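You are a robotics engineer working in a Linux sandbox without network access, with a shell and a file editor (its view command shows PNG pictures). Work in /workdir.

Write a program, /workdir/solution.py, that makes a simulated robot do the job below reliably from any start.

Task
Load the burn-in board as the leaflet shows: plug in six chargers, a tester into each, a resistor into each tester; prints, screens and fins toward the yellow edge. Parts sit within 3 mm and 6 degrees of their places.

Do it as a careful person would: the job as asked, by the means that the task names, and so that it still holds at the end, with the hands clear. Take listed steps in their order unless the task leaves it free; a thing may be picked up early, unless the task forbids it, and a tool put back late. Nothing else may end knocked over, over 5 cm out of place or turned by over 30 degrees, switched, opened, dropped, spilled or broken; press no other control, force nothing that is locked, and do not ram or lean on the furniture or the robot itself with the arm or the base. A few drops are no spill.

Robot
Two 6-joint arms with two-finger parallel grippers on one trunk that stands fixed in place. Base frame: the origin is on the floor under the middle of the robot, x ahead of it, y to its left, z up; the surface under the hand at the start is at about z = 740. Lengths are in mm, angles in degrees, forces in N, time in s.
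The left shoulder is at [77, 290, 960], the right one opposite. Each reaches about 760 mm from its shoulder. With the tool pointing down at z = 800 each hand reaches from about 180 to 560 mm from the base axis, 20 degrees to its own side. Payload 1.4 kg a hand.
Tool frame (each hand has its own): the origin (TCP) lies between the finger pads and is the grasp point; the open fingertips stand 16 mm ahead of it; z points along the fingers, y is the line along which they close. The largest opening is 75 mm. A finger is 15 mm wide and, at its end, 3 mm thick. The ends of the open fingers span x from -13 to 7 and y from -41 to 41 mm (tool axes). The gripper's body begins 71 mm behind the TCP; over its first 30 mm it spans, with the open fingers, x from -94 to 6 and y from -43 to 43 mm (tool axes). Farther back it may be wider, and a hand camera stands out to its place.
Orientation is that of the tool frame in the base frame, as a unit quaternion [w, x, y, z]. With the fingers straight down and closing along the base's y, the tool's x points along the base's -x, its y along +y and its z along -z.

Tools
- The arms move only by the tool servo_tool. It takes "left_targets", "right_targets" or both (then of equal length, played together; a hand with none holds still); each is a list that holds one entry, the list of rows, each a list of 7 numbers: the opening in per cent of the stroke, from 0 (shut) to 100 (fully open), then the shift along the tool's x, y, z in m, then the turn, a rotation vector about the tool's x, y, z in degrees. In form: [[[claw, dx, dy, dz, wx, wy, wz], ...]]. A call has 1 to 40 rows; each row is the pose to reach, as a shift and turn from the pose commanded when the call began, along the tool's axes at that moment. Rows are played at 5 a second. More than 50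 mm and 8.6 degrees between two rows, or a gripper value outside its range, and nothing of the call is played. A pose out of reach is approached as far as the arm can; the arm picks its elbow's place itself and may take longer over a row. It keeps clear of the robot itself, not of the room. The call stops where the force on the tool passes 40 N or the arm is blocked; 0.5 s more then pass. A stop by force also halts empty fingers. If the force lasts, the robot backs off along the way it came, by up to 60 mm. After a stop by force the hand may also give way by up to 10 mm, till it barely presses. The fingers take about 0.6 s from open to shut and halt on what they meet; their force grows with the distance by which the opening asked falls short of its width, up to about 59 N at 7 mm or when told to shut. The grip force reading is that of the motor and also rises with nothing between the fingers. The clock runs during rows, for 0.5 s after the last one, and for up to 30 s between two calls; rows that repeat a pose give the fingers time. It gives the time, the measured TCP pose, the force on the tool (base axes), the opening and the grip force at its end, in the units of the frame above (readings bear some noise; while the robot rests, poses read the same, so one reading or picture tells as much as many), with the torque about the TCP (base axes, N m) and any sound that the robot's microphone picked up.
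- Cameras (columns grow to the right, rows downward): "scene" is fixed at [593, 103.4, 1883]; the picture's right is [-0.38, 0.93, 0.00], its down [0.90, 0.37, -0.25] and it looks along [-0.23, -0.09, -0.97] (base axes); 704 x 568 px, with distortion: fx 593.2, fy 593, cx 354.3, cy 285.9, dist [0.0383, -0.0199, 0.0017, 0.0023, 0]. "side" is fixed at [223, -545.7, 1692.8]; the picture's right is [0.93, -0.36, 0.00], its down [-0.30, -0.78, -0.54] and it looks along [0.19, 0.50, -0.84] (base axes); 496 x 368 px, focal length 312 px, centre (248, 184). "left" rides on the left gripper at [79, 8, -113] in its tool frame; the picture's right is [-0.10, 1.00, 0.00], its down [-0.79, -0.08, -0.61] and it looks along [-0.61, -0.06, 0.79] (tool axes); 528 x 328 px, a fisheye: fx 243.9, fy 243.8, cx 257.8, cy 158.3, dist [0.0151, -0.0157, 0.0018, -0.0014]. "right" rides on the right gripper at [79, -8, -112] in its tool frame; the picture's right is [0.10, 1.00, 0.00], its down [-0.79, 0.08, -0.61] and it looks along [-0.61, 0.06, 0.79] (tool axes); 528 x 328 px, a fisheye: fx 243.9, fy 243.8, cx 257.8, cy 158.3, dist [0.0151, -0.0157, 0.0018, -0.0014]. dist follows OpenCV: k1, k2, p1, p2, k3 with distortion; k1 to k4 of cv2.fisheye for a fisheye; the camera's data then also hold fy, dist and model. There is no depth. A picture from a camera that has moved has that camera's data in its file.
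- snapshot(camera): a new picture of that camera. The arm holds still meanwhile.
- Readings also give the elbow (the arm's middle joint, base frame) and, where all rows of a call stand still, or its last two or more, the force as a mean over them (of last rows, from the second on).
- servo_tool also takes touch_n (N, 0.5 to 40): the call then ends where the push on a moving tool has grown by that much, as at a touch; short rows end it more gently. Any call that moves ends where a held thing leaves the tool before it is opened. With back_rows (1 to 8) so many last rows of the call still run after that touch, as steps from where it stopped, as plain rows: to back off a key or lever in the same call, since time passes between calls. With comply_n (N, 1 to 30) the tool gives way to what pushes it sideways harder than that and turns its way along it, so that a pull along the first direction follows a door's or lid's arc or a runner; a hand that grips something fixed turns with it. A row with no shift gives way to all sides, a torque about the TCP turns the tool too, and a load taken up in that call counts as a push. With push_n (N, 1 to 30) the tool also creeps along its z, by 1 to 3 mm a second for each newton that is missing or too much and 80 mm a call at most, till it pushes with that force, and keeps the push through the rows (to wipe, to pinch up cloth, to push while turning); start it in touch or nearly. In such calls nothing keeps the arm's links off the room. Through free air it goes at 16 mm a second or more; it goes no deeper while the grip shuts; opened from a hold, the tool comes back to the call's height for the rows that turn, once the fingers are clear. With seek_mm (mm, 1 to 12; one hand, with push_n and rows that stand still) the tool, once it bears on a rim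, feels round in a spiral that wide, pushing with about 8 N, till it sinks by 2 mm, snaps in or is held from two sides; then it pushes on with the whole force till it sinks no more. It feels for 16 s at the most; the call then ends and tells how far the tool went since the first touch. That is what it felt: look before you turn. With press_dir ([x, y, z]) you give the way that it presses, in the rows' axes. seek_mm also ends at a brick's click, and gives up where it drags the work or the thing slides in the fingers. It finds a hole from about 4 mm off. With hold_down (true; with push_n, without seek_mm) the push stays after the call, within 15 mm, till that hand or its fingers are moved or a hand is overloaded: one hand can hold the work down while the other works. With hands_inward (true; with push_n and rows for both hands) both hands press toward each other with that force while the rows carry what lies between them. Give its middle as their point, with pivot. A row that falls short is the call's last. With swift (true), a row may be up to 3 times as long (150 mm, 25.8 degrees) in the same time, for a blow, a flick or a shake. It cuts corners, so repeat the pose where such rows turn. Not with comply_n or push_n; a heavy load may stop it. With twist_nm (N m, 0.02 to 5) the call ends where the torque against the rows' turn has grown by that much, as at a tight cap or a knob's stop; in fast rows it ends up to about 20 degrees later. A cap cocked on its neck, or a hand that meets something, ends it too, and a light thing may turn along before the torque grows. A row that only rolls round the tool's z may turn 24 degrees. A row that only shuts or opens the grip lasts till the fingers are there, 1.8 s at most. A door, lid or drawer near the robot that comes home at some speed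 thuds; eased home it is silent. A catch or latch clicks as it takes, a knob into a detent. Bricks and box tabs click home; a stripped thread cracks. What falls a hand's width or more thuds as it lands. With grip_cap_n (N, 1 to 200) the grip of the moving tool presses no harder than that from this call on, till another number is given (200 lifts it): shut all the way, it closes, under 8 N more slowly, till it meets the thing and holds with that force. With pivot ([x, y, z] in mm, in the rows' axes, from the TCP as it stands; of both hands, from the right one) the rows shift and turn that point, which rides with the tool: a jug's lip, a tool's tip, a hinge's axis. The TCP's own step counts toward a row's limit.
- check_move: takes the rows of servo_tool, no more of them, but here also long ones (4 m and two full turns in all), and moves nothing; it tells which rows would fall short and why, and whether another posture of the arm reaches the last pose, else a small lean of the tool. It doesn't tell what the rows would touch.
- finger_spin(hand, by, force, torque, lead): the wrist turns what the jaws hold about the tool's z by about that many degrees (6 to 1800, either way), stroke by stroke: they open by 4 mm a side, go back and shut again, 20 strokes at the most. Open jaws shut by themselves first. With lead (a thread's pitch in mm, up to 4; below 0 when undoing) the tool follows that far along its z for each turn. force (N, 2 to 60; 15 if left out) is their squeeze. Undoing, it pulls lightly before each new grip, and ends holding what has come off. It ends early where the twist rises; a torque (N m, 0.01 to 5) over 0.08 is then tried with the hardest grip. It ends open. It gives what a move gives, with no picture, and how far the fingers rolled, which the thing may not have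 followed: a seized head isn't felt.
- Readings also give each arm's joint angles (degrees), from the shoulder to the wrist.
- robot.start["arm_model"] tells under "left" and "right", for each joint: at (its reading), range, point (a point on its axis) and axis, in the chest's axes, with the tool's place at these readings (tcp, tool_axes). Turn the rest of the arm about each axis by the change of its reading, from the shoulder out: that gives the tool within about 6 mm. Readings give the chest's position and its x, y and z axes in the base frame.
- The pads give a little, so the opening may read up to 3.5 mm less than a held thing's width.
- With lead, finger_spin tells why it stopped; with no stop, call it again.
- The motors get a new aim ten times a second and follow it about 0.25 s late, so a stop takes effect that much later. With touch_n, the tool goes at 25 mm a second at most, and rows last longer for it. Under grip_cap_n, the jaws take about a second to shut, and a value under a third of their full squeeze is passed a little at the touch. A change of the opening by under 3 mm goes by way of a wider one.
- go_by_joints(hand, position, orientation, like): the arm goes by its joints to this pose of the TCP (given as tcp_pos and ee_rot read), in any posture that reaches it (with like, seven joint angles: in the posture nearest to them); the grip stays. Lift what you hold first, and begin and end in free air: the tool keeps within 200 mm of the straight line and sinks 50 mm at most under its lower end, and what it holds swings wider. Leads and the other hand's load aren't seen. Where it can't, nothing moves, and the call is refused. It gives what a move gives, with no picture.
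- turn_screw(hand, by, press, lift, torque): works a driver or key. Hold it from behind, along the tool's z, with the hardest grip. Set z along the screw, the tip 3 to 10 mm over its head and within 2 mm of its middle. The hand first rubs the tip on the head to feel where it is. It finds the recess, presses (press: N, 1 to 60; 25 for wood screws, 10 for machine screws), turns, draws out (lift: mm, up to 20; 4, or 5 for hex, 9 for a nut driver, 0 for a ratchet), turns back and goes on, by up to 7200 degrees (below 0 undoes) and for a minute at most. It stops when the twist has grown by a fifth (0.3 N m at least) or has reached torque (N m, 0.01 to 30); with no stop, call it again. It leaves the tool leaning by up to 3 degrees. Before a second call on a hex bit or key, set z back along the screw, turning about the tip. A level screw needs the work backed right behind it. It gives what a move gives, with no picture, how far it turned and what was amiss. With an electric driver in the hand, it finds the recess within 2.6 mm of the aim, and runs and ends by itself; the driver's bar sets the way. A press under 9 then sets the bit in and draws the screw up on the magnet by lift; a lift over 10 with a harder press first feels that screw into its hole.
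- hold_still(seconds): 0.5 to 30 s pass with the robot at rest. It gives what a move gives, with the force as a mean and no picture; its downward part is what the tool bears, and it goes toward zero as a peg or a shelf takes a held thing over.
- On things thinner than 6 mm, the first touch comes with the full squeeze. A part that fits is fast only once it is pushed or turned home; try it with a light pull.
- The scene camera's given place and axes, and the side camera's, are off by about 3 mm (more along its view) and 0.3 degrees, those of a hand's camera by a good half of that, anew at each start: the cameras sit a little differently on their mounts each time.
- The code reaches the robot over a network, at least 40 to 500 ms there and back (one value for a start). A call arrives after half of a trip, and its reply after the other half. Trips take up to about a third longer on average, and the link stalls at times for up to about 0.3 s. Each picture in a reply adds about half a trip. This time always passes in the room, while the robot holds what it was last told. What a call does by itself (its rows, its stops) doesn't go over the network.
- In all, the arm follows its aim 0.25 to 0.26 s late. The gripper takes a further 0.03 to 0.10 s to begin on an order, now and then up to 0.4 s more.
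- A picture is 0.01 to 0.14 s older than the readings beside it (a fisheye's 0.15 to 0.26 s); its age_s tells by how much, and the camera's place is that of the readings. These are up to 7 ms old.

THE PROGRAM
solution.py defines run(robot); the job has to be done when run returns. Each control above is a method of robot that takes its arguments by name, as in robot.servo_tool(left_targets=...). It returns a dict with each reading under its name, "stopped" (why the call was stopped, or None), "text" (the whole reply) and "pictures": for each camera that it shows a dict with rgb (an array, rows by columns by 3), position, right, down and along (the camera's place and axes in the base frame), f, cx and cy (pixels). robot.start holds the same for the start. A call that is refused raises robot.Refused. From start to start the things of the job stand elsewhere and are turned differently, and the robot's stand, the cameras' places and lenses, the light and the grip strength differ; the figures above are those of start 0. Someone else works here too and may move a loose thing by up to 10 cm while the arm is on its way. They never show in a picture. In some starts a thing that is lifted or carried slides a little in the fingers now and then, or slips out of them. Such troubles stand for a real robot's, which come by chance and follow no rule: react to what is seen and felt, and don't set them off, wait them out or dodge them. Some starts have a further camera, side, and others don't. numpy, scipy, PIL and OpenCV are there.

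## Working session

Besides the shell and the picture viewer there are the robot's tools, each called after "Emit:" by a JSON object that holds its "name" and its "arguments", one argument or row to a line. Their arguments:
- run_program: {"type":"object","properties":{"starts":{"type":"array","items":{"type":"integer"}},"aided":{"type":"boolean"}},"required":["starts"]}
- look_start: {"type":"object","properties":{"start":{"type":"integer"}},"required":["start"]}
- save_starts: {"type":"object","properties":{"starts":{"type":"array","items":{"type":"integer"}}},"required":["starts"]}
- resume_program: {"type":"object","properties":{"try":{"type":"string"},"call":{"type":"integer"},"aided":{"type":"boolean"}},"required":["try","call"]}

Start 0 reads:
time: 0.0
left_tcp_pos: [308.5, 124.8, 966.9]
left_ee_rot: [0.003, 0.006, 1.0, -0.009]
left_ft_force: [0.0, -0.4, 0.2]
left_wrist_torque: [0.01, -0.02, -0.02]
left_grip_width: 75.0
left_grasp_force: 0.0
left_joint angles: [30.6, 14.4, 0.0, 91.2, 73.5, 89.3, 30.0]
left_elbow: [133.9, 256.1, 1215.9]
right_tcp_pos: [301.6, -137.4, 992.9]
right_ee_rot: [-0.001, -0.006, 1.0, 0.011]
right_ft_force: [-0.2, 0.4, 0.4]
right_wrist_torque: [0.03, -0.03, 0.04]
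right_grip_width: 75.0
right_grasp_force: 0.0
right_joint angles: [29.1, 12.0, 0.0, 88.4, 79.1, 88.8, 28.4]
right_elbow: [125.9, -263.0, 1218.1]
chest position: [0.1, 0.1, 960.2]
chest axes: [[1.0, 0.0, 0.0], [0.0, 1.0, 0.0], [0.0, 0.0, 1.0]]
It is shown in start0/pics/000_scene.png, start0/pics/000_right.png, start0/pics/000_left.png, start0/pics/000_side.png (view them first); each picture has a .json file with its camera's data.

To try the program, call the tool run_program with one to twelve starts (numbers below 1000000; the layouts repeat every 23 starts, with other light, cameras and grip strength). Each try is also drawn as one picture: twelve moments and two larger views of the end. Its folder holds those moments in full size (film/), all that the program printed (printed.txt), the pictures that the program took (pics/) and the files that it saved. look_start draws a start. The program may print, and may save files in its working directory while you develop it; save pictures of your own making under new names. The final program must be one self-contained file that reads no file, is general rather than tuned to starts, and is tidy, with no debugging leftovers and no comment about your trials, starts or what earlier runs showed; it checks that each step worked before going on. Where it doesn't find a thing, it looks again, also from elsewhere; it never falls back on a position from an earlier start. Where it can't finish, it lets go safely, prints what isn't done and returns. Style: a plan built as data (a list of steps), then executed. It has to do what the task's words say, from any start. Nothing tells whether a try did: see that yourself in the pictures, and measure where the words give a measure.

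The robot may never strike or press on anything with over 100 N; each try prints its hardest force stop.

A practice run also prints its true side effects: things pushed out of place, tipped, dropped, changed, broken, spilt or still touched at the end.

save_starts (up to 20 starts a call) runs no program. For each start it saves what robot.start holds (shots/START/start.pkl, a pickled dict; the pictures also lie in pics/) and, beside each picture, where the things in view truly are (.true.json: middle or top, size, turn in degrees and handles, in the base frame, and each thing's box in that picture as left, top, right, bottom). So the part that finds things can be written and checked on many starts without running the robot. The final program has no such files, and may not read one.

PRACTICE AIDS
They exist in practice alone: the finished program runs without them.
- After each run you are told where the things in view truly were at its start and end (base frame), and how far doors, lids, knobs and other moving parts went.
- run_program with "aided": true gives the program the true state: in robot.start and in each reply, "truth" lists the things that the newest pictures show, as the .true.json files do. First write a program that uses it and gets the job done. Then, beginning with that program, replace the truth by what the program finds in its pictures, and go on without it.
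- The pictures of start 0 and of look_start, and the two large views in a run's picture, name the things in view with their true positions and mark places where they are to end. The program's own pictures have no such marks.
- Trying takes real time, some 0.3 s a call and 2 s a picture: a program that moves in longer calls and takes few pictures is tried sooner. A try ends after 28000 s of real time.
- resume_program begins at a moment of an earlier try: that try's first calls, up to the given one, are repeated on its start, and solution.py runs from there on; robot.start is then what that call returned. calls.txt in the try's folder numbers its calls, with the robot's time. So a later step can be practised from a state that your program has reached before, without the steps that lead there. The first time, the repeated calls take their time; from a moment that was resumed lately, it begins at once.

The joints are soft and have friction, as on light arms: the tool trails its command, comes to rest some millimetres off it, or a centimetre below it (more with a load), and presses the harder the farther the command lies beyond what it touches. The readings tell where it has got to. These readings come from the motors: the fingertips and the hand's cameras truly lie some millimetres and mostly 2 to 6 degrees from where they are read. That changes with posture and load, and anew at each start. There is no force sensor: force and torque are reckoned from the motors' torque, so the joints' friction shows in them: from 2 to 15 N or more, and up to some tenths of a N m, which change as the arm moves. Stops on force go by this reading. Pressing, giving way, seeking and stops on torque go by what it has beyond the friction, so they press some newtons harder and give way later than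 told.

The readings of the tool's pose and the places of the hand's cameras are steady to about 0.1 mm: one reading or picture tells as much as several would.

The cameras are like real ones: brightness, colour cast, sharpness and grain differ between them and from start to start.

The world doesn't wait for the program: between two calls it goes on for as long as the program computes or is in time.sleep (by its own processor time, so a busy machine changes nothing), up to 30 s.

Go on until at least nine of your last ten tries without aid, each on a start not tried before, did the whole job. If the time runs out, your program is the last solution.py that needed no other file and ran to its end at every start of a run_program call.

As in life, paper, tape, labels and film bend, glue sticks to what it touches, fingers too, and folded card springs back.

```bash
cd /workdir; ls -laR . | head -50; for f in start0/pics/*.json; do echo $f; cat $f; echo; done; nproc; free -g; python3 -V; pip list 2>/dev/null
```

```text
.:
total 16
drwxr-xr-x  4 agent agent 4096 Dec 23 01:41 .
drwxr-xr-x 22 root  root  4096 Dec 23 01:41 ..
drwxr-xr-x  2 agent agent 4096 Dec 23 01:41 pics
drwxr-xr-x  3 agent agent 4096 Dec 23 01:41 start0

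./pics:
total 8
drwxr-xr-x 2 agent agent 4096 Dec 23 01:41 .
drwxr-xr-x 4 agent agent 4096 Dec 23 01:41 ..

./start0:
total 12
drwxr-xr-x 3 agent agent 4096 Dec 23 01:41 .
drwxr-xr-x 4 agent agent 4096 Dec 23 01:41 ..
drwxr-xr-x 2 agent agent 4096 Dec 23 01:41 pics

./start0/pics:
total 1232
drwxr-xr-x 2 agent agent   4096 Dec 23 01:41 .
drwxr-xr-x 3 agent agent   4096 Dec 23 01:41 ..
-rw-r--r-- 1 agent agent    273 Jan  1  1970 000_left.json
-rw-r--r-- 1 agent agent 237937 Jan  1  1970 000_left.png
-rw-r--r-- 1 agent agent    274 Jan  1  1970 000_right.json
-rw-r--r-- 1 agent agent 223626 Jan  1  1970 000_right.png
-rw-r--r-- 1 agent agent    273 Jan  1  1970 000_scene.json
-rw-r--r-- 1 agent agent 472384 Jan  1  1970 000_scene.png
-rw-r--r-- 1 agent agent    197 Jan  1  1970 000_side.json
-rw-r--r-- 1 agent agent 292103 Jan  1  1970 000_side.png
start0/pics/000_left.json
{"position": [229.4, 134.7, 1078.9], "right": [0.1089, 0.9939, -0.0172], "down": [0.7823, -0.075, 0.6184], "along": [0.6133, -0.0808, -0.7857], "f": 243.9, "cx": 257.8, "cy": 158.3, "fy": 243.8, "dist": [0.0151, -0.0157, 0.0018, -0.0014], "model": "fisheye", "age_s": 0.21}
start0/pics/000_right.json
{"position": [222.1, -149.4, 1105.1], "right": [-0.1097, 0.9937, 0.0233], "down": [0.7877, 0.0726, 0.6118], "along": [0.6062, 0.0855, -0.7907], "f": 243.9, "cx": 257.8, "cy": 158.3, "fy": 243.8, "dist": [0.0151, -0.0157, 0.0018, -0.0014], "model": "fisheye", "age_s": 0.174}
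start0/pics/000_scene.json
{"position": [593.0, 103.4, 1883.0], "right": [-0.3797, 0.9251, 0.0], "down": [0.8965, 0.368, -0.2467], "along": [-0.2282, -0.0937, -0.9691], "f": 593.2, "cx": 354.3, "cy": 285.9, "fy": 593.0, "dist": [0.0383, -0.0199, 0.0017, 0.0023, 0], "model": "radial", "age_s": 0.055}
start0/pics/000_side.json
{"position": [223.0, -545.7, 1692.8], "right": [0.9327, -0.3605, 0.0], "down": [-0.3033, -0.7847, -0.5407], "along": [0.1949, 0.5043, -0.8412], "f": 312.2, "cx": 248.0, "cy": 184.0, "age_s": 0.098}
2
               total        used        free      shared  buff/cache   available
Mem:               3           0           3           0           0           3
Swap:              0           0           0
Python 3.13.15
```

View /workdir/start0/pics/000_scene.png

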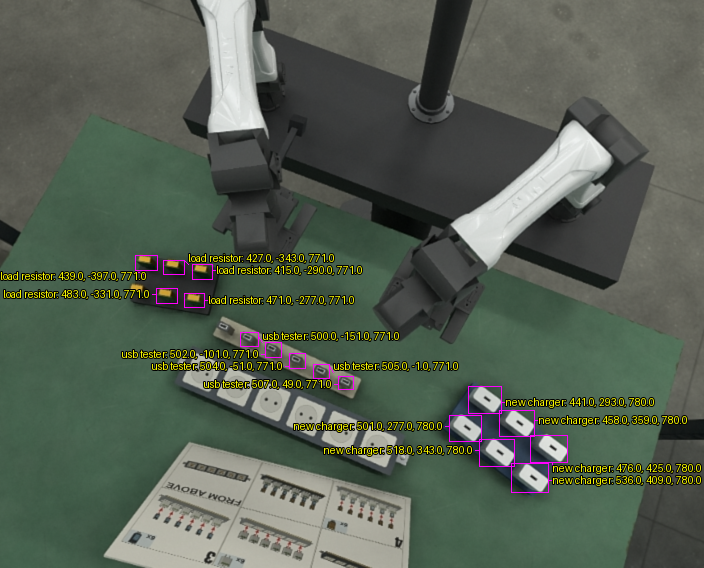

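View /workdir/start0/pics/000_right.png

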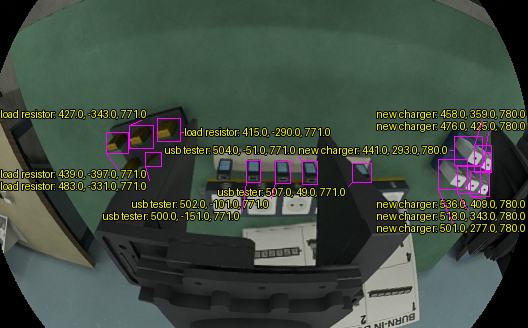

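View /workdir/start0/pics/000_left.png

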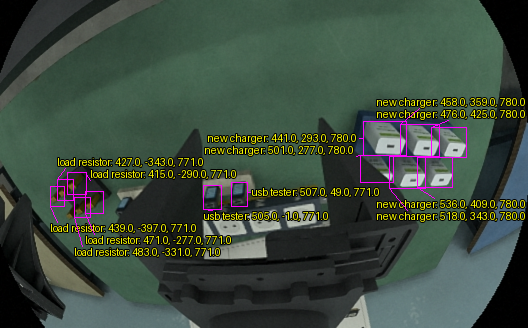

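View /workdir/start0/pics/000_side.png

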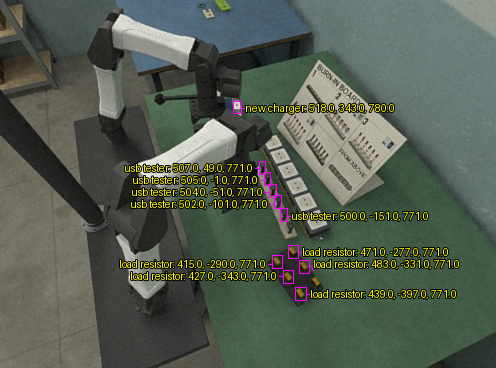

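Emit:
{"name": "save_starts", "arguments": {
  "starts": [0,1,2,3,4,5,6,7,8,9,10,11,12]
}}

```text
shots/0: start.pkl, pics/000_scene.true.json, pics/000_right.true.json, pics/000_left.true.json, pics/000_side.true.json
shots/1: start.pkl, pics/000_scene.true.json, pics/000_right.true.json, pics/000_left.true.json, pics/000_side.true.json
shots/2: start.pkl, pics/000_scene.true.json, pics/000_right.true.json, pics/000_left.true.json, pics/000_side.true.json
shots/3: start.pkl, pics/000_scene.true.json, pics/000_right.true.json, pics/000_left.true.json, pics/000_side.true.json
shots/4: start.pkl, pics/000_scene.true.json, pics/000_right.true.json, pics/000_left.true.json, pics/000_side.true.json
shots/5: start.pkl, pics/000_scene.true.json, pics/000_right.true.json, pics/000_left.true.json, pics/000_side.true.json
shots/6: start.pkl, pics/000_scene.true.json, pics/000_right.true.json, pics/000_left.true.json, pics/000_side.true.json
shots/7: start.pkl, pics/000_scene.true.json, pics/000_right.true.json, pics/000_left.true.json, pics/000_side.true.json
shots/8: start.pkl, pics/000_scene.true.json, pics/000_right.true.json, pics/000_left.true.json, pics/000_side.true.json
shots/9: start.pkl, pics/000_scene.true.json, pics/000_right.true.json, pics/000_left.true.json, pics/000_side.true.json
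shots/10: start.pkl, pics/000_scene.true.json, pics/000_right.true.json, pics/000_left.true.json, pics/000_side.true.json
shots/11: start.pkl, pics/000_scene.true.json, pics/000_right.true.json, pics/000_left.true.json, pics/000_side.true.json
shots/12: start.pkl, pics/000_scene.true.json, pics/000_right.true.json, pics/000_left.true.json, pics/000_side.true.json
```

```bash
cd /workdir; ls -R shots | head -40; python3 -c "
import numpy, scipy, cv2, PIL; print(numpy.__version__, scipy.__version__, cv2.__version__, PIL.__version__)"; python3 -c "import matplotlib; print(matplotlib.__version__)"; python3 -c "import torch"; python3 -c "import numba"; which gcc g++ clang; cat shots/0/pics/*scene*.true.json
```

```text
shots:
0
1
10
11
12
2
3
4
5
6
7
8
9

shots/0:
pics
start.pkl

shots/0/pics:
000_left.json
000_left.png
000_left.true.json
000_right.json
000_right.png
000_right.true.json
000_scene.json
000_scene.png
000_scene.true.json
000_side.json
000_side.png
000_side.true.json

shots/1:
pics
start.pkl

shots/1/pics:
000_left.json
000_left.png
2.3.5 1.16.1 4.12.0 12.3.0
{"time_s": 0.0, "things": [{"name": "new charger", "centre": [476.0, 425.0, 780.0], "size": [46.0, 26.0, 71.0], "yaw": -105.0, "tilt": 0, "foot_top_z": [745.0, 816.0], "box": [530, 435, 567, 462]}, {"name": "usb tester", "centre": [507.0, 49.0, 771.0], "size": [24.0, 14.0, 53.0], "yaw": -92.0, "tilt": 0, "foot_top_z": [745.0, 798.0], "box": [338, 376, 353, 389]}, {"name": "load resistor", "centre": [415.0, -290.0, 771.0], "size": [30.0, 14.0, 53.0], "yaw": -78.0, "tilt": 0, "foot_top_z": [745.0, 798.0], "box": [192, 264, 212, 279]}, {"name": "new charger", "centre": [458.0, 359.0, 780.0], "size": [46.0, 26.0, 71.0], "yaw": -105.0, "tilt": 0, "foot_top_z": [745.0, 816.0], "box": [499, 410, 534, 436]}, {"name":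 "usb tester", "centre": [505.0, -1.0, 771.0], "size": [24.0, 14.0, 53.0], "yaw": -92.0, "tilt": 0, "foot_top_z": [745.0, 798.0], "box": [313, 364, 329, 378]}, {"name": "load resistor", "centre": [427.0, -343.0, 771.0], "size": [30.0, 14.0, 53.0], "yaw": -78.0, "tilt": 0, "foot_top_z": [745.0, 798.0], "box": [163, 260, 184, 274]}, {"name": "new charger", "centre": [441.0, 293.0, 780.0], "size": [46.0, 26.0, 71.0], "yaw": -105.0, "tilt": 0, "foot_top_z": [745.0, 816.0], "box": [468, 386, 501, 413]}, {"name": "usb tester", "centre": [504.0, -51.0, 771.0], "size": [24.0, 14.0, 53.0], "yaw": -92.0, "tilt": 0, "foot_top_z": [745.0, 798.0], "box": [289, 353, 305, 368]}, {"name": "load resistor", "centre": [439.0, -397.0, 771.0], "size": [30.0, 14.0, 53.0], "yaw": -78.0, "tilt": 0, "foot_top_z": [745.0, 798.0], "box": [135, 255, 157, 270]}, {"name": "new charger", "centre": [536.0, 409.0, 780.0], "size": [46.0, 26.0, 71.0], "yaw": -105.0, "tilt": 0, "foot_top_z": [745.0, 816.0], "box": [511, 463, 548, 492]}, {"name": "usb tester", "centre": [502.0, -101.0, 771.0], "size": [24.0, 14.0, 53.0], "yaw": -92.0, "tilt": 0, "foot_top_z": [745.0, 798.0], "box": [265, 342, 281, 357]}, {"name": "load resistor", "centre": [471.0, -277.0, 771.0], "size": [30.0, 14.0, 53.0], "yaw": -78.0, "tilt": 0, "foot_top_z": [745.0, 798.0], "box": [184, 293, 204, 307]}, {"name": "new charger", "centre": [518.0, 343.0, 780.0], "size": [46.0, 26.0, 71.0], "yaw": -105.0, "tilt": 0, "foot_top_z": [745.0, 816.0], "box": [479, 439, 514, 466]}, {"name": "usb tester", "centre": [500.0, -151.0, 771.0], "size": [24.0, 14.0, 53.0], "yaw": -92.0, "tilt": 0, "foot_top_z": [745.0, 798.0], "box": [240, 332, 258, 346]}, {"name": "load resistor", "centre": [483.0, -331.0, 771.0], "size": [30.0, 14.0, 53.0], "yaw": -78.0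, "tilt": 0, "foot_top_z": [745.0, 798.0], "box": [156, 288, 177, 303]}, {"name": "new charger", "centre": [501.0, 277.0, 780.0], "size": [46.0, 26.0, 71.0], "yaw": -105.0, "tilt": 0, "foot_top_z": [745.0, 816.0], "box": [449, 415, 481, 441]}]}Traceback (most recent call last):
  File "<string>", line 1, in <module>
    import matplotlib; print(matplotlib.__version__)
    ^^^^^^^^^^^^^^^^^
ModuleNotFoundError: No module named 'matplotlib'
Traceback (most recent call last):
  File "<string>", line 1, in <module>
    import torch
ModuleNotFoundError: No module named 'torch'
Traceback (most recent call last):
  File "<string>", line 1, in <module>
    import numba
ModuleNotFoundError: No module named 'numba'
which: no gcc in (/usr/local/sbin:/usr/local/bin:/usr/sbin:/usr/bin:/sbin:/bin)
which: no g++ in (/usr/local/sbin:/usr/local/bin:/usr/sbin:/usr/bin:/sbin:/bin)
which: no clang in (/usr/local/sbin:/usr/local/bin:/usr/sbin:/usr/bin:/sbin:/bin)
```

```bash
cd /workdir; mkdir -p tmp; cat > show.py <<'E'
import sys, pickle, json, numpy as np, cv2
s=pickle.load(open('shots/0/start.pkl','rb'))
for k,v in s.items():
    if k=='pictures':
        for c,p in v.items(): print(c,{a:(b if a!='rgb' else b.shape) for a,b in p.items()})
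    else: print(k,v)
for i in range(13):
    T={}
    for c in ['scene','left','right','side']:
        try: t=json.load(open(f'shots/{i}/pics/000_{c}.true.json'))
        except: continue
        for x in t['things']: T[(x['name'],tuple(x['centre']))]=x
    print(i, json.load(open(f'shots/{i}/pics/000_scene.json')))
    for n in sorted(set(k[0] for k in T)):
        print('  ',n,[ (k[1][:2],T[k]['yaw']) for k in sorted(T) if k[0]==n], set((tuple(T[k]['size']),tuple(T[k]['foot_top_z'])) for k in T if k[0]==n))
ims=[cv2.imread(f'shots/{i}/pics/000_scene.png') for i in range(12)]
print([i.shape for i in ims])
cv2.imwrite('tmp/a.png',np.vstack([np.hstack(ims[0:3]),np.hstack(ims[3:6])]))
cv2.imwrite('tmp/b.png',np.vstack([np.hstack(ims[6:9]),np.hstack(ims[9:12])]))
cv2.imwrite('tmp/c.png',cv2.resize(ims[0][230:,90:600],None,fx=3.5,fy=3.5,interpolation=cv2.INTER_CUBIC))
E
python3 show.py
```

```text
stopped None
text time: 0.0
left_tcp_pos: [308.5, 124.8, 966.9]
left_ee_rot: [0.003, 0.006, 1.0, -0.009]
left_ft_force: [0.0, -0.4, 0.2]
left_wrist_torque: [0.01, -0.02, -0.02]
left_grip_width: 75.0
left_grasp_force: 0.0
left_joint angles: [30.6, 14.4, 0.0, 91.2, 73.5, 89.3, 30.0]
left_elbow: [133.9, 256.1, 1215.9]
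right_tcp_pos: [301.6, -137.4, 992.9]
right_ee_rot: [-0.001, -0.006, 1.0, 0.011]
right_ft_force: [-0.2, 0.4, 0.4]
right_wrist_torque: [0.03, -0.03, 0.04]
right_grip_width: 75.0
right_grasp_force: 0.0
right_joint angles: [29.1, 12.0, 0.0, 88.4, 79.1, 88.8, 28.4]
right_elbow: [125.9, -263.0, 1218.1]
chest position: [0.1, 0.1, 960.2]
chest axes: [[1.0, 0.0, 0.0], [0.0, 1.0, 0.0], [0.0, 0.0, 1.0]]
time 0.0
left_tcp_pos [308.5, 124.8, 966.9]
left_ee_rot [0.003, 0.006, 1.0, -0.009]
left_ft_force [0.0, -0.4, 0.2]
left_wrist_torque [0.01, -0.02, -0.02]
left_grip_width 75.0
left_grasp_force 0.0
left_joint angles [30.6, 14.4, 0.0, 91.2, 73.5, 89.3, 30.0]
left_elbow [133.9, 256.1, 1215.9]
right_tcp_pos [301.6, -137.4, 992.9]
right_ee_rot [-0.001, -0.006, 1.0, 0.011]
right_ft_force [-0.2, 0.4, 0.4]
right_wrist_torque [0.03, -0.03, 0.04]
right_grip_width 75.0
right_grasp_force 0.0
right_joint angles [29.1, 12.0, 0.0, 88.4, 79.1, 88.8, 28.4]
right_elbow [125.9, -263.0, 1218.1]
chest position [0.1, 0.1, 960.2]
chest axes [[1.0, 0.0, 0.0], [0.0, 1.0, 0.0], [0.0, 0.0, 1.0]]
scene {'position': array([ 593. ,  103.4, 1883. ]), 'right': array([-0.3797,  0.9251,  0.    ]), 'down': array([ 0.8965,  0.368 , -0.2467]), 'along': array([-0.2282, -0.0937, -0.9691]), 'f': 593.2, 'cx': 354.3, 'cy': 285.9, 'fy': 593.0, 'dist': array([ 0.0383, -0.0199,  0.0017,  0.0023,  0.    ]), 'model': 'radial', 'age_s': 0.055, 'rgb': (568, 704, 3)}
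right {'position': array([ 222.1, -149.4, 1105.1]), 'right': array([-0.1097,  0.9937,  0.0233]), 'down': array([0.7877, 0.0726, 0.6118]), 'along': array([ 0.6062,  0.0855, -0.7907]), 'f': 243.9, 'cx': 257.8, 'cy': 158.3, 'fy': 243.8, 'dist': array([ 0.0151, -0.0157,  0.0018, -0.0014]), 'model': 'fisheye', 'age_s': 0.174, 'rgb': (328, 528, 3)}
left {'position': array([ 229.4,  134.7, 1078.9]), 'right': array([ 0.1089,  0.9939, -0.0172]), 'down': array([ 0.7823, -0.075 ,  0.6184]), 'along': array([ 0.6133, -0.0808, -0.7857]), 'f': 243.9, 'cx': 257.8, 'cy': 158.3, 'fy': 243.8, 'dist': array([ 0.0151, -0.0157,  0.0018, -0.0014]), 'model': 'fisheye', 'age_s': 0.21, 'rgb': (328, 528, 3)}
side {'position': array([ 223. , -545.7, 1692.8]), 'right': array([ 0.9327, -0.3605,  0.    ]), 'down': array([-0.3033, -0.7847, -0.5407]), 'along': array([ 0.1949,  0.5043, -0.8412]), 'f': 312.2, 'cx': 248.0, 'cy': 184.0, 'age_s': 0.098, 'rgb': (368, 496, 3)}
arm_model {'left': {'at': [30.64, 14.38, 0.0, 91.24, 73.55, 89.28, 29.97], 'range': [[-148.0, 173.0], [-88.0, 118.0], [0.0, 0.0], [2.0, 175.0], [-88.0, 88.0], [2.0, 178.0], [-118.0, 118.0]], 'point': [[60.0, 300.0, -40.9], [77.2, 289.8, 0.0], [77.2, 289.8, 0.0], [133.6, 256.4, 255.7], [350.5, 127.9, 247.6], [385.4, 107.2, 174.2], [351.7, 126.7, 138.3]], 'axis': [[0.0, 0.0, -1.0], [0.5097, 0.8604, 0.0], [0.0, 0.0, 0.0], [0.5097, 0.8604, 0.0], [0.5097, 0.8604, 0.0], [0.8603, -0.5096, 0.0146], [-0.0062, 0.0183, 0.9998]], 'slides': [False, False, False, False, False, False, False], 'tcp': [308.5, 124.8, 7.0], 'tool_axes': [[-0.9999, 0.0118, -0.0064], [0.012, 0.9998, -0.0182], [0.0062, -0.0183, -0.9998]]}, 'right': {'at': [29.1, 12.04, 0.0, 88.36, 79.11, 88.77, 28.42], 'range': [[-148.0, 173.0], [-88.0, 118.0], [0.0, 0.0], [2.0, 175.0], [-88.0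, 88.0], [2.0, 178.0], [-118.0, 118.0]], 'point': [[60.0, -300.0, -40.9], [77.5, -290.3, 0.0], [77.5, -290.3, 0.0], [125.6, -263.5, 258.2], [345.6, -141.0, 273.0], [380.7, -121.5, 199.4], [346.1, -139.9, 163.7]], 'axis': [[0.0, 0.0, 1.0], [-0.4863, 0.8738, 0.0], [0.0, 0.0, 0.0], [-0.4863, 0.8738, 0.0], [-0.4863, 0.8738, 0.0], [-0.8738, -0.4863, -0.0088], [-0.0028, 0.023, -0.9997]], 'slides': [False, False, False, False, False, False, False], 'tcp': [301.7, -137.4, 32.9], 'tool_axes': [[-0.9999, -0.012, 0.0025], [-0.0119, 0.9997, 0.023], [-0.0028, 0.023, -0.9997]]}}
0 {'position': [593.0, 103.4, 1883.0], 'right': [-0.3797, 0.9251, 0.0], 'down': [0.8965, 0.368, -0.2467], 'along': [-0.2282, -0.0937, -0.9691], 'f': 593.2, 'cx': 354.3, 'cy': 285.9, 'fy': 593.0, 'dist': [0.0383, -0.0199, 0.0017, 0.0023, 0], 'model': 'radial', 'age_s': 0.055}
   load resistor [((415.0, -290.0), -78.0), ((427.0, -343.0), -78.0), ((439.0, -397.0), -78.0), ((471.0, -277.0), -78.0), ((483.0, -331.0), -78.0)] {((30.0, 14.0, 53.0), (745.0, 798.0))}
   new charger [((441.0, 293.0), -105.0), ((458.0, 359.0), -105.0), ((476.0, 425.0), -105.0), ((501.0, 277.0), -105.0), ((518.0, 343.0), -105.0), ((536.0, 409.0), -105.0)] {((46.0, 26.0, 71.0), (745.0, 816.0))}
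   usb tester [((500.0, -151.0), -92.0), ((502.0, -101.0), -92.0), ((504.0, -51.0), -92.0), ((505.0, -1.0), -92.0), ((507.0, 49.0), -92.0)] {((24.0, 14.0, 53.0), (745.0, 798.0))}
1 {'position': [37.8, 248.4, 2175.2], 'right': [-0.6457, -0.7636, 0.0], 'down': [-0.7156, 0.6051, -0.349], 'along': [0.2665, -0.2253, -0.9371], 'f': 753.6, 'cx': 354.3, 'cy': 285.9, 'fy': 753.3, 'dist': [0.0383, -0.0199, 0.0017, 0.0023, 0], 'model': 'radial', 'age_s': 0.077}
   load resistor [((413.0, -420.0), -119.0), ((440.0, -372.0), -119.0), ((467.0, -324.0), -119.0), ((491.0, -401.0), -119.0), ((518.0, -353.0), -119.0)] {((30.0, 14.0, 53.0), (745.0, 798.0))}
   new charger [((365.0, 359.0), -51.0), ((408.0, 306.0), -51.0), ((413.0, 398.0), -51.0), ((450.0, 253.0), -51.0), ((456.0, 345.0), -51.0), ((498.0, 292.0), -51.0)] {((46.0, 26.0, 71.0), (745.0, 816.0))}
   usb tester [((455.0, -178.0), -98.0), ((462.0, -128.0), -98.0), ((469.0, -79.0), -98.0), ((476.0, -29.0), -98.0), ((483.0, 20.0), -98.0)] {((24.0, 14.0, 53.0), (745.0, 798.0))}
2 {'position': [105.0, 181.1, 2158.0], 'right': [-0.6418, -0.7668, 0.0], 'down': [-0.7287, 0.6099, -0.3115], 'along': [0.2389, -0.2, -0.9502], 'f': 630.7, 'cx': 354.3, 'cy': 285.9, 'fy': 630.5, 'dist': [0.0383, -0.0199, 0.0017, 0.0023, 0], 'model': 'radial', 'age_s': 0.077}
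   load resistor [((621.0, -356.0), -67.0), ((642.0, -406.0), -67.0), ((664.0, -457.0), -67.0), ((674.0, -333.0), -67.0), ((696.0, -384.0), -67.0)] {((30.0, 14.0, 53.0), (745.0, 798.0))}
   new charger [((452.0, 193.0), -105.0), ((470.0, 259.0), -105.0), ((488.0, 324.0), -105.0), ((511.0, 177.0), -105.0), ((529.0, 242.0), -105.0), ((548.0, 308.0), -105.0)] {((46.0, 26.0, 71.0), (745.0, 816.0))}
   usb tester [((481.0, 20.0), -88.0), ((482.0, -30.0), -88.0), ((484.0, -80.0), -88.0), ((486.0, -130.0), -88.0), ((487.0, -180.0), -88.0)] {((24.0, 14.0, 53.0), (745.0, 798.0))}
3 {'position': [169.5, 152.0, 1826.2], 'right': [-0.5861, -0.8103, 0.0], 'down': [-0.7483, 0.5412, -0.3836], 'along': [0.3108, -0.2248, -0.9235], 'f': 607.0, 'cx': 354.3, 'cy': 285.9, 'fy': 606.8, 'dist': [0.0383, -0.0199, 0.0017, 0.0023, 0], 'model': 'radial', 'age_s': 0.071}
   load resistor [((609.0, -416.0), -105.0), ((623.0, -362.0), -105.0), ((637.0, -309.0), -105.0), ((679.0, -377.0), -105.0), ((693.0, -324.0), -105.0)] {((30.0, 14.0, 53.0), (745.0, 798.0))}
   new charger [((422.0, 371.0), -88.0), ((424.0, 303.0), -88.0), ((426.0, 235.0), -88.0), ((484.0, 373.0), -88.0), ((486.0, 305.0), -88.0), ((488.0, 237.0), -88.0)] {((46.0, 26.0, 71.0), (745.0, 816.0))}
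   usb tester [((459.0, 78.0), -82.0), ((466.0, 28.0), -82.0), ((473.0, -21.0), -82.0), ((480.0, -71.0), -82.0), ((487.0, -120.0), -82.0)] {((24.0, 14.0, 53.0), (745.0, 798.0))}
4 {'position': [531.0, 18.2, 1874.9], 'right': [-0.0687, 0.9976, 0.0], 'down': [0.9929, 0.0684, -0.097], 'along': [-0.0968, -0.0067, -0.9953], 'f': 524.7, 'cx': 354.3, 'cy': 285.9, 'fy': 524.6, 'dist': [0.0383, -0.0199, 0.0017, 0.0023, 0], 'model': 'radial', 'age_s': 0.042}
   load resistor [((390.0, -423.0), -95.0), ((396.0, -368.0), -95.0), ((401.0, -313.0), -95.0), ((453.0, -373.0), -95.0), ((458.0, -319.0), -95.0)] {((30.0, 14.0, 53.0), (745.0, 798.0))}
   new charger [((534.0, 265.0), -127.0), ((574.0, 320.0), -127.0), ((583.0, 228.0), -127.0), ((615.0, 374.0), -127.0), ((624.0, 282.0), -127.0), ((665.0, 337.0), -127.0)] {((46.0, 26.0, 71.0), (745.0, 816.0))}
   usb tester [((453.0, -113.0), -96.0), ((458.0, -63.0), -96.0), ((464.0, -14.0), -96.0), ((469.0, 36.0), -96.0), ((475.0, 86.0), -96.0)] {((24.0, 14.0, 53.0), (745.0, 798.0))}
5 {'position': [550.4, 42.9, 1843.5], 'right': [-0.5928, 0.8053, 0.0], 'down': [0.7901, 0.5816, -0.1936], 'along': [-0.1559, -0.1148, -0.9811], 'f': 537.1, 'cx': 354.3, 'cy': 285.9, 'fy': 536.9, 'dist': [0.0383, -0.0199, 0.0017, 0.0023, 0], 'model': 'radial', 'age_s': 0.101}
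   load resistor [((532.0, -350.0), -57.0), ((561.0, -397.0), -57.0), ((581.0, -319.0), -57.0), ((591.0, -443.0), -57.0), ((610.0, -366.0), -57.0)] {((30.0, 14.0, 53.0), (745.0, 798.0))}
   new charger [((433.0, 208.0), -101.0), ((445.0, 275.0), -101.0), ((458.0, 341.0), -101.0), ((494.0, 196.0), -101.0), ((506.0, 263.0), -101.0), ((519.0, 330.0), -101.0)] {((46.0, 26.0, 71.0), (745.0, 816.0))}
   usb tester [((446.0, -146.0), -99.0), ((454.0, -97.0), -99.0), ((462.0, -47.0), -99.0), ((470.0, 2.0), -99.0), ((478.0, 51.0), -99.0)] {((24.0, 14.0, 53.0), (745.0, 798.0))}
6 {'position': [500.1, -13.8, 1910.5], 'right': [-0.4382, 0.8989, 0.0], 'down': [0.8977, 0.4376, -0.0514], 'along': [-0.0462, -0.0225, -0.9987], 'f': 454.9, 'cx': 354.3, 'cy': 285.9, 'fy': 454.8, 'dist': [0.0383, -0.0199, 0.0017, 0.0023, 0], 'model': 'radial', 'age_s': 0.09}
   load resistor [((381.0, -367.0), -97.0), ((389.0, -312.0), -97.0), ((396.0, -258.0), -97.0), ((446.0, -320.0), -97.0), ((453.0, -265.0), -97.0)] {((30.0, 14.0, 53.0), (745.0, 798.0))}
   new charger [((530.0, 395.0), -61.0), ((563.0, 336.0), -61.0), ((584.0, 425.0), -61.0), ((596.0, 276.0), -61.0), ((617.0, 366.0), -61.0), ((650.0, 307.0), -61.0)] {((46.0, 26.0, 71.0), (745.0, 816.0))}
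   usb tester [((460.0, 60.0), -80.0), ((468.0, 11.0), -80.0), ((477.0, -39.0), -80.0), ((486.0, -88.0), -80.0), ((494.0, -137.0), -80.0)] {((24.0, 14.0, 53.0), (745.0, 798.0))}
7 {'position': [112.2, -192.8, 2171.2], 'right': [0.695, -0.719, 0.0], 'down': [-0.6935, -0.6703, -0.2643], 'along': [0.1901, 0.1837, -0.9644], 'f': 646.9, 'cx': 354.3, 'cy': 285.9, 'fy': 646.7, 'dist': [0.0383, -0.0199, 0.0017, 0.0023, 0], 'model': 'radial', 'age_s': 0.09}
   load resistor [((377.0, -256.0), -58.0), ((407.0, -303.0), -58.0), ((426.0, -225.0), -58.0), ((436.0, -349.0), -58.0), ((456.0, -272.0), -58.0)] {((30.0, 14.0, 53.0), (745.0, 798.0))}
   new charger [((550.0, 275.0), -96.0), ((557.0, 343.0), -96.0), ((565.0, 410.0), -96.0), ((611.0, 268.0), -96.0), ((619.0, 336.0), -96.0), ((626.0, 403.0), -96.0)] {((46.0, 26.0, 71.0), (745.0, 816.0))}
   usb tester [((484.0, 134.0), -84.0), ((489.0, 84.0), -84.0), ((495.0, 35.0), -84.0), ((500.0, -15.0), -84.0), ((505.0, -65.0), -84.0)] {((24.0, 14.0, 53.0), (745.0, 798.0))}
8 {'position': [222.5, 149.9, 1864.7], 'right': [-0.5213, -0.8534, 0.0], 'down': [-0.8231, 0.5028, -0.2639], 'along': [0.2252, -0.1376, -0.9646], 'f': 485.4, 'cx': 354.3, 'cy': 285.9, 'fy': 485.2, 'dist': [0.0383, -0.0199, 0.0017, 0.0023, 0], 'model': 'radial', 'age_s': 0.041}
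   load resistor [((426.0, -321.0), -86.0), ((430.0, -376.0), -86.0), ((434.0, -430.0), -86.0), ((484.0, -317.0), -86.0), ((487.0, -371.0), -86.0)] {((30.0, 14.0, 53.0), (745.0, 798.0))}
   new charger [((541.0, 327.0), -113.0), ((568.0, 390.0), -113.0), ((594.0, 452.0), -113.0), ((598.0, 303.0), -113.0), ((625.0, 366.0), -113.0), ((651.0, 428.0), -113.0)] {((46.0, 26.0, 71.0), (745.0, 816.0))}
   usb tester [((476.0, 168.0), -85.0), ((481.0, 118.0), -85.0), ((485.0, 68.0), -85.0), ((489.0, 19.0), -85.0), ((493.0, -31.0), -85.0)] {((24.0, 14.0, 53.0), (745.0, 798.0))}
9 {'position': [529.8, 180.0, 1855.5], 'right': [-0.7551, 0.6556, 0.0], 'down': [0.6325, 0.7285, -0.2631], 'along': [-0.1725, -0.1987, -0.9648], 'f': 503.8, 'cx': 354.3, 'cy': 285.9, 'fy': 503.7, 'dist': [0.0383, -0.0199, 0.0017, 0.0023, 0], 'model': 'radial', 'age_s': 0.042}
   load resistor [((416.0, -283.0), -83.0), ((423.0, -337.0), -83.0), ((430.0, -392.0), -83.0), ((474.0, -276.0), -83.0), ((481.0, -330.0), -83.0)] {((30.0, 14.0, 53.0), (745.0, 798.0))}
   new charger [((383.0, 268.0), -117.0), ((414.0, 328.0), -117.0), ((438.0, 239.0), -117.0), ((445.0, 388.0), -117.0), ((469.0, 300.0), -117.0), ((500.0, 360.0), -117.0)] {((46.0, 26.0, 71.0), (745.0, 816.0))}
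   usb tester [((495.0, 59.0), -88.0), ((497.0, 9.0), -88.0), ((498.0, -41.0), -88.0), ((500.0, -91.0), -88.0), ((501.0, -141.0), -88.0)] {((24.0, 14.0, 53.0), (745.0, 798.0))}
10 {'position': [209.1, 17.6, 1865.9], 'right': [0.0, -1.0, 0.0], 'down': [-0.961, 0.0, -0.2766], 'along': [0.2766, 0.0, -0.961], 'f': 519.5, 'cx': 354.3, 'cy': 285.9, 'fy': 519.4, 'dist': [0.0383, -0.0199, 0.0017, 0.0023, 0], 'model': 'radial', 'age_s': 0.108}
   load resistor [((518.0, -327.0), -82.0), ((526.0, -382.0), -82.0), ((534.0, -436.0), -82.0), ((576.0, -319.0), -82.0), ((583.0, -373.0), -82.0)] {((30.0, 14.0, 53.0), (745.0, 798.0))}
   new charger [((528.0, 327.0), -113.0), ((555.0, 389.0), -113.0), ((582.0, 452.0), -113.0), ((585.0, 302.0), -113.0), ((612.0, 365.0), -113.0), ((639.0, 428.0), -113.0)] {((46.0, 26.0, 71.0), (745.0, 816.0))}
   usb tester [((461.0, -76.0), -90.0), ((461.0, -26.0), -90.0), ((461.0, 24.0), -90.0), ((461.0, 74.0), -90.0), ((462.0, 124.0), -90.0)] {((24.0, 14.0, 53.0), (745.0, 798.0))}
11 {'position': [246.5, 182.6, 1874.7], 'right': [-0.6387, -0.7695, 0.0], 'down': [-0.7526, 0.6247, -0.208], 'along': [0.1601, -0.1329, -0.9781], 'f': 566.8, 'cx': 354.3, 'cy': 285.9, 'fy': 566.6, 'dist': [0.0383, -0.0199, 0.0017, 0.0023, 0], 'model': 'radial', 'age_s': 0.053}
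   load resistor [((450.0, -236.0), -55.0), ((482.0, -281.0), -55.0), ((498.0, -202.0), -55.0), ((514.0, -326.0), -55.0), ((529.0, -247.0), -55.0)] {((30.0, 14.0, 53.0), (745.0, 798.0))}
   new charger [((389.0, 260.0), -107.0), ((410.0, 325.0), -107.0), ((430.0, 390.0), -107.0), ((449.0, 242.0), -107.0), ((469.0, 307.0), -107.0), ((489.0, 371.0), -107.0)] {((46.0, 26.0, 71.0), (745.0, 816.0))}
   usb tester [((460.0, 128.0), -87.0), ((463.0, 78.0), -87.0), ((466.0, 28.0), -87.0), ((469.0, -22.0), -87.0), ((472.0, -71.0), -87.0)] {((24.0, 14.0, 53.0), (745.0, 798.0))}
12 {'position': [152.0, 56.9, 1846.1], 'right': [-0.1564, -0.9877, 0.0], 'down': [-0.9398, 0.1488, -0.3076], 'along': [0.3039, -0.0481, -0.9515], 'f': 522.5, 'cx': 354.3, 'cy': 285.9, 'fy': 522.3, 'dist': [0.0383, -0.0199, 0.0017, 0.0023, 0], 'model': 'radial', 'age_s': 0.035}
   load resistor [((427.0, -386.0), -115.0), ((450.0, -336.0), -115.0), ((473.0, -286.0), -115.0), ((503.0, -360.0), -115.0), ((526.0, -310.0), -115.0)] {((30.0, 14.0, 53.0), (745.0, 798.0))}
   new charger [((605.0, 412.0), -87.0), ((608.0, 344.0), -87.0), ((611.0, 276.0), -87.0), ((667.0, 415.0), -87.0), ((670.0, 347.0), -87.0), ((673.0, 279.0), -87.0)] {((46.0, 26.0, 71.0), (745.0, 816.0))}
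   usb tester [((468.0, -27.0), -100.0), ((477.0, 22.0), -100.0), ((485.0, 71.0), -100.0), ((493.0, 121.0), -100.0), ((502.0, 170.0), -100.0)] {((24.0, 14.0, 53.0), (745.0, 798.0))}
[(568, 704, 3), (568, 704, 3), (568, 704, 3), (568, 704, 3), (568, 704, 3), (568, 704, 3), (568, 704, 3), (568, 704, 3), (568, 704, 3), (568, 704, 3), (568, 704, 3), (568, 704, 3)]
```

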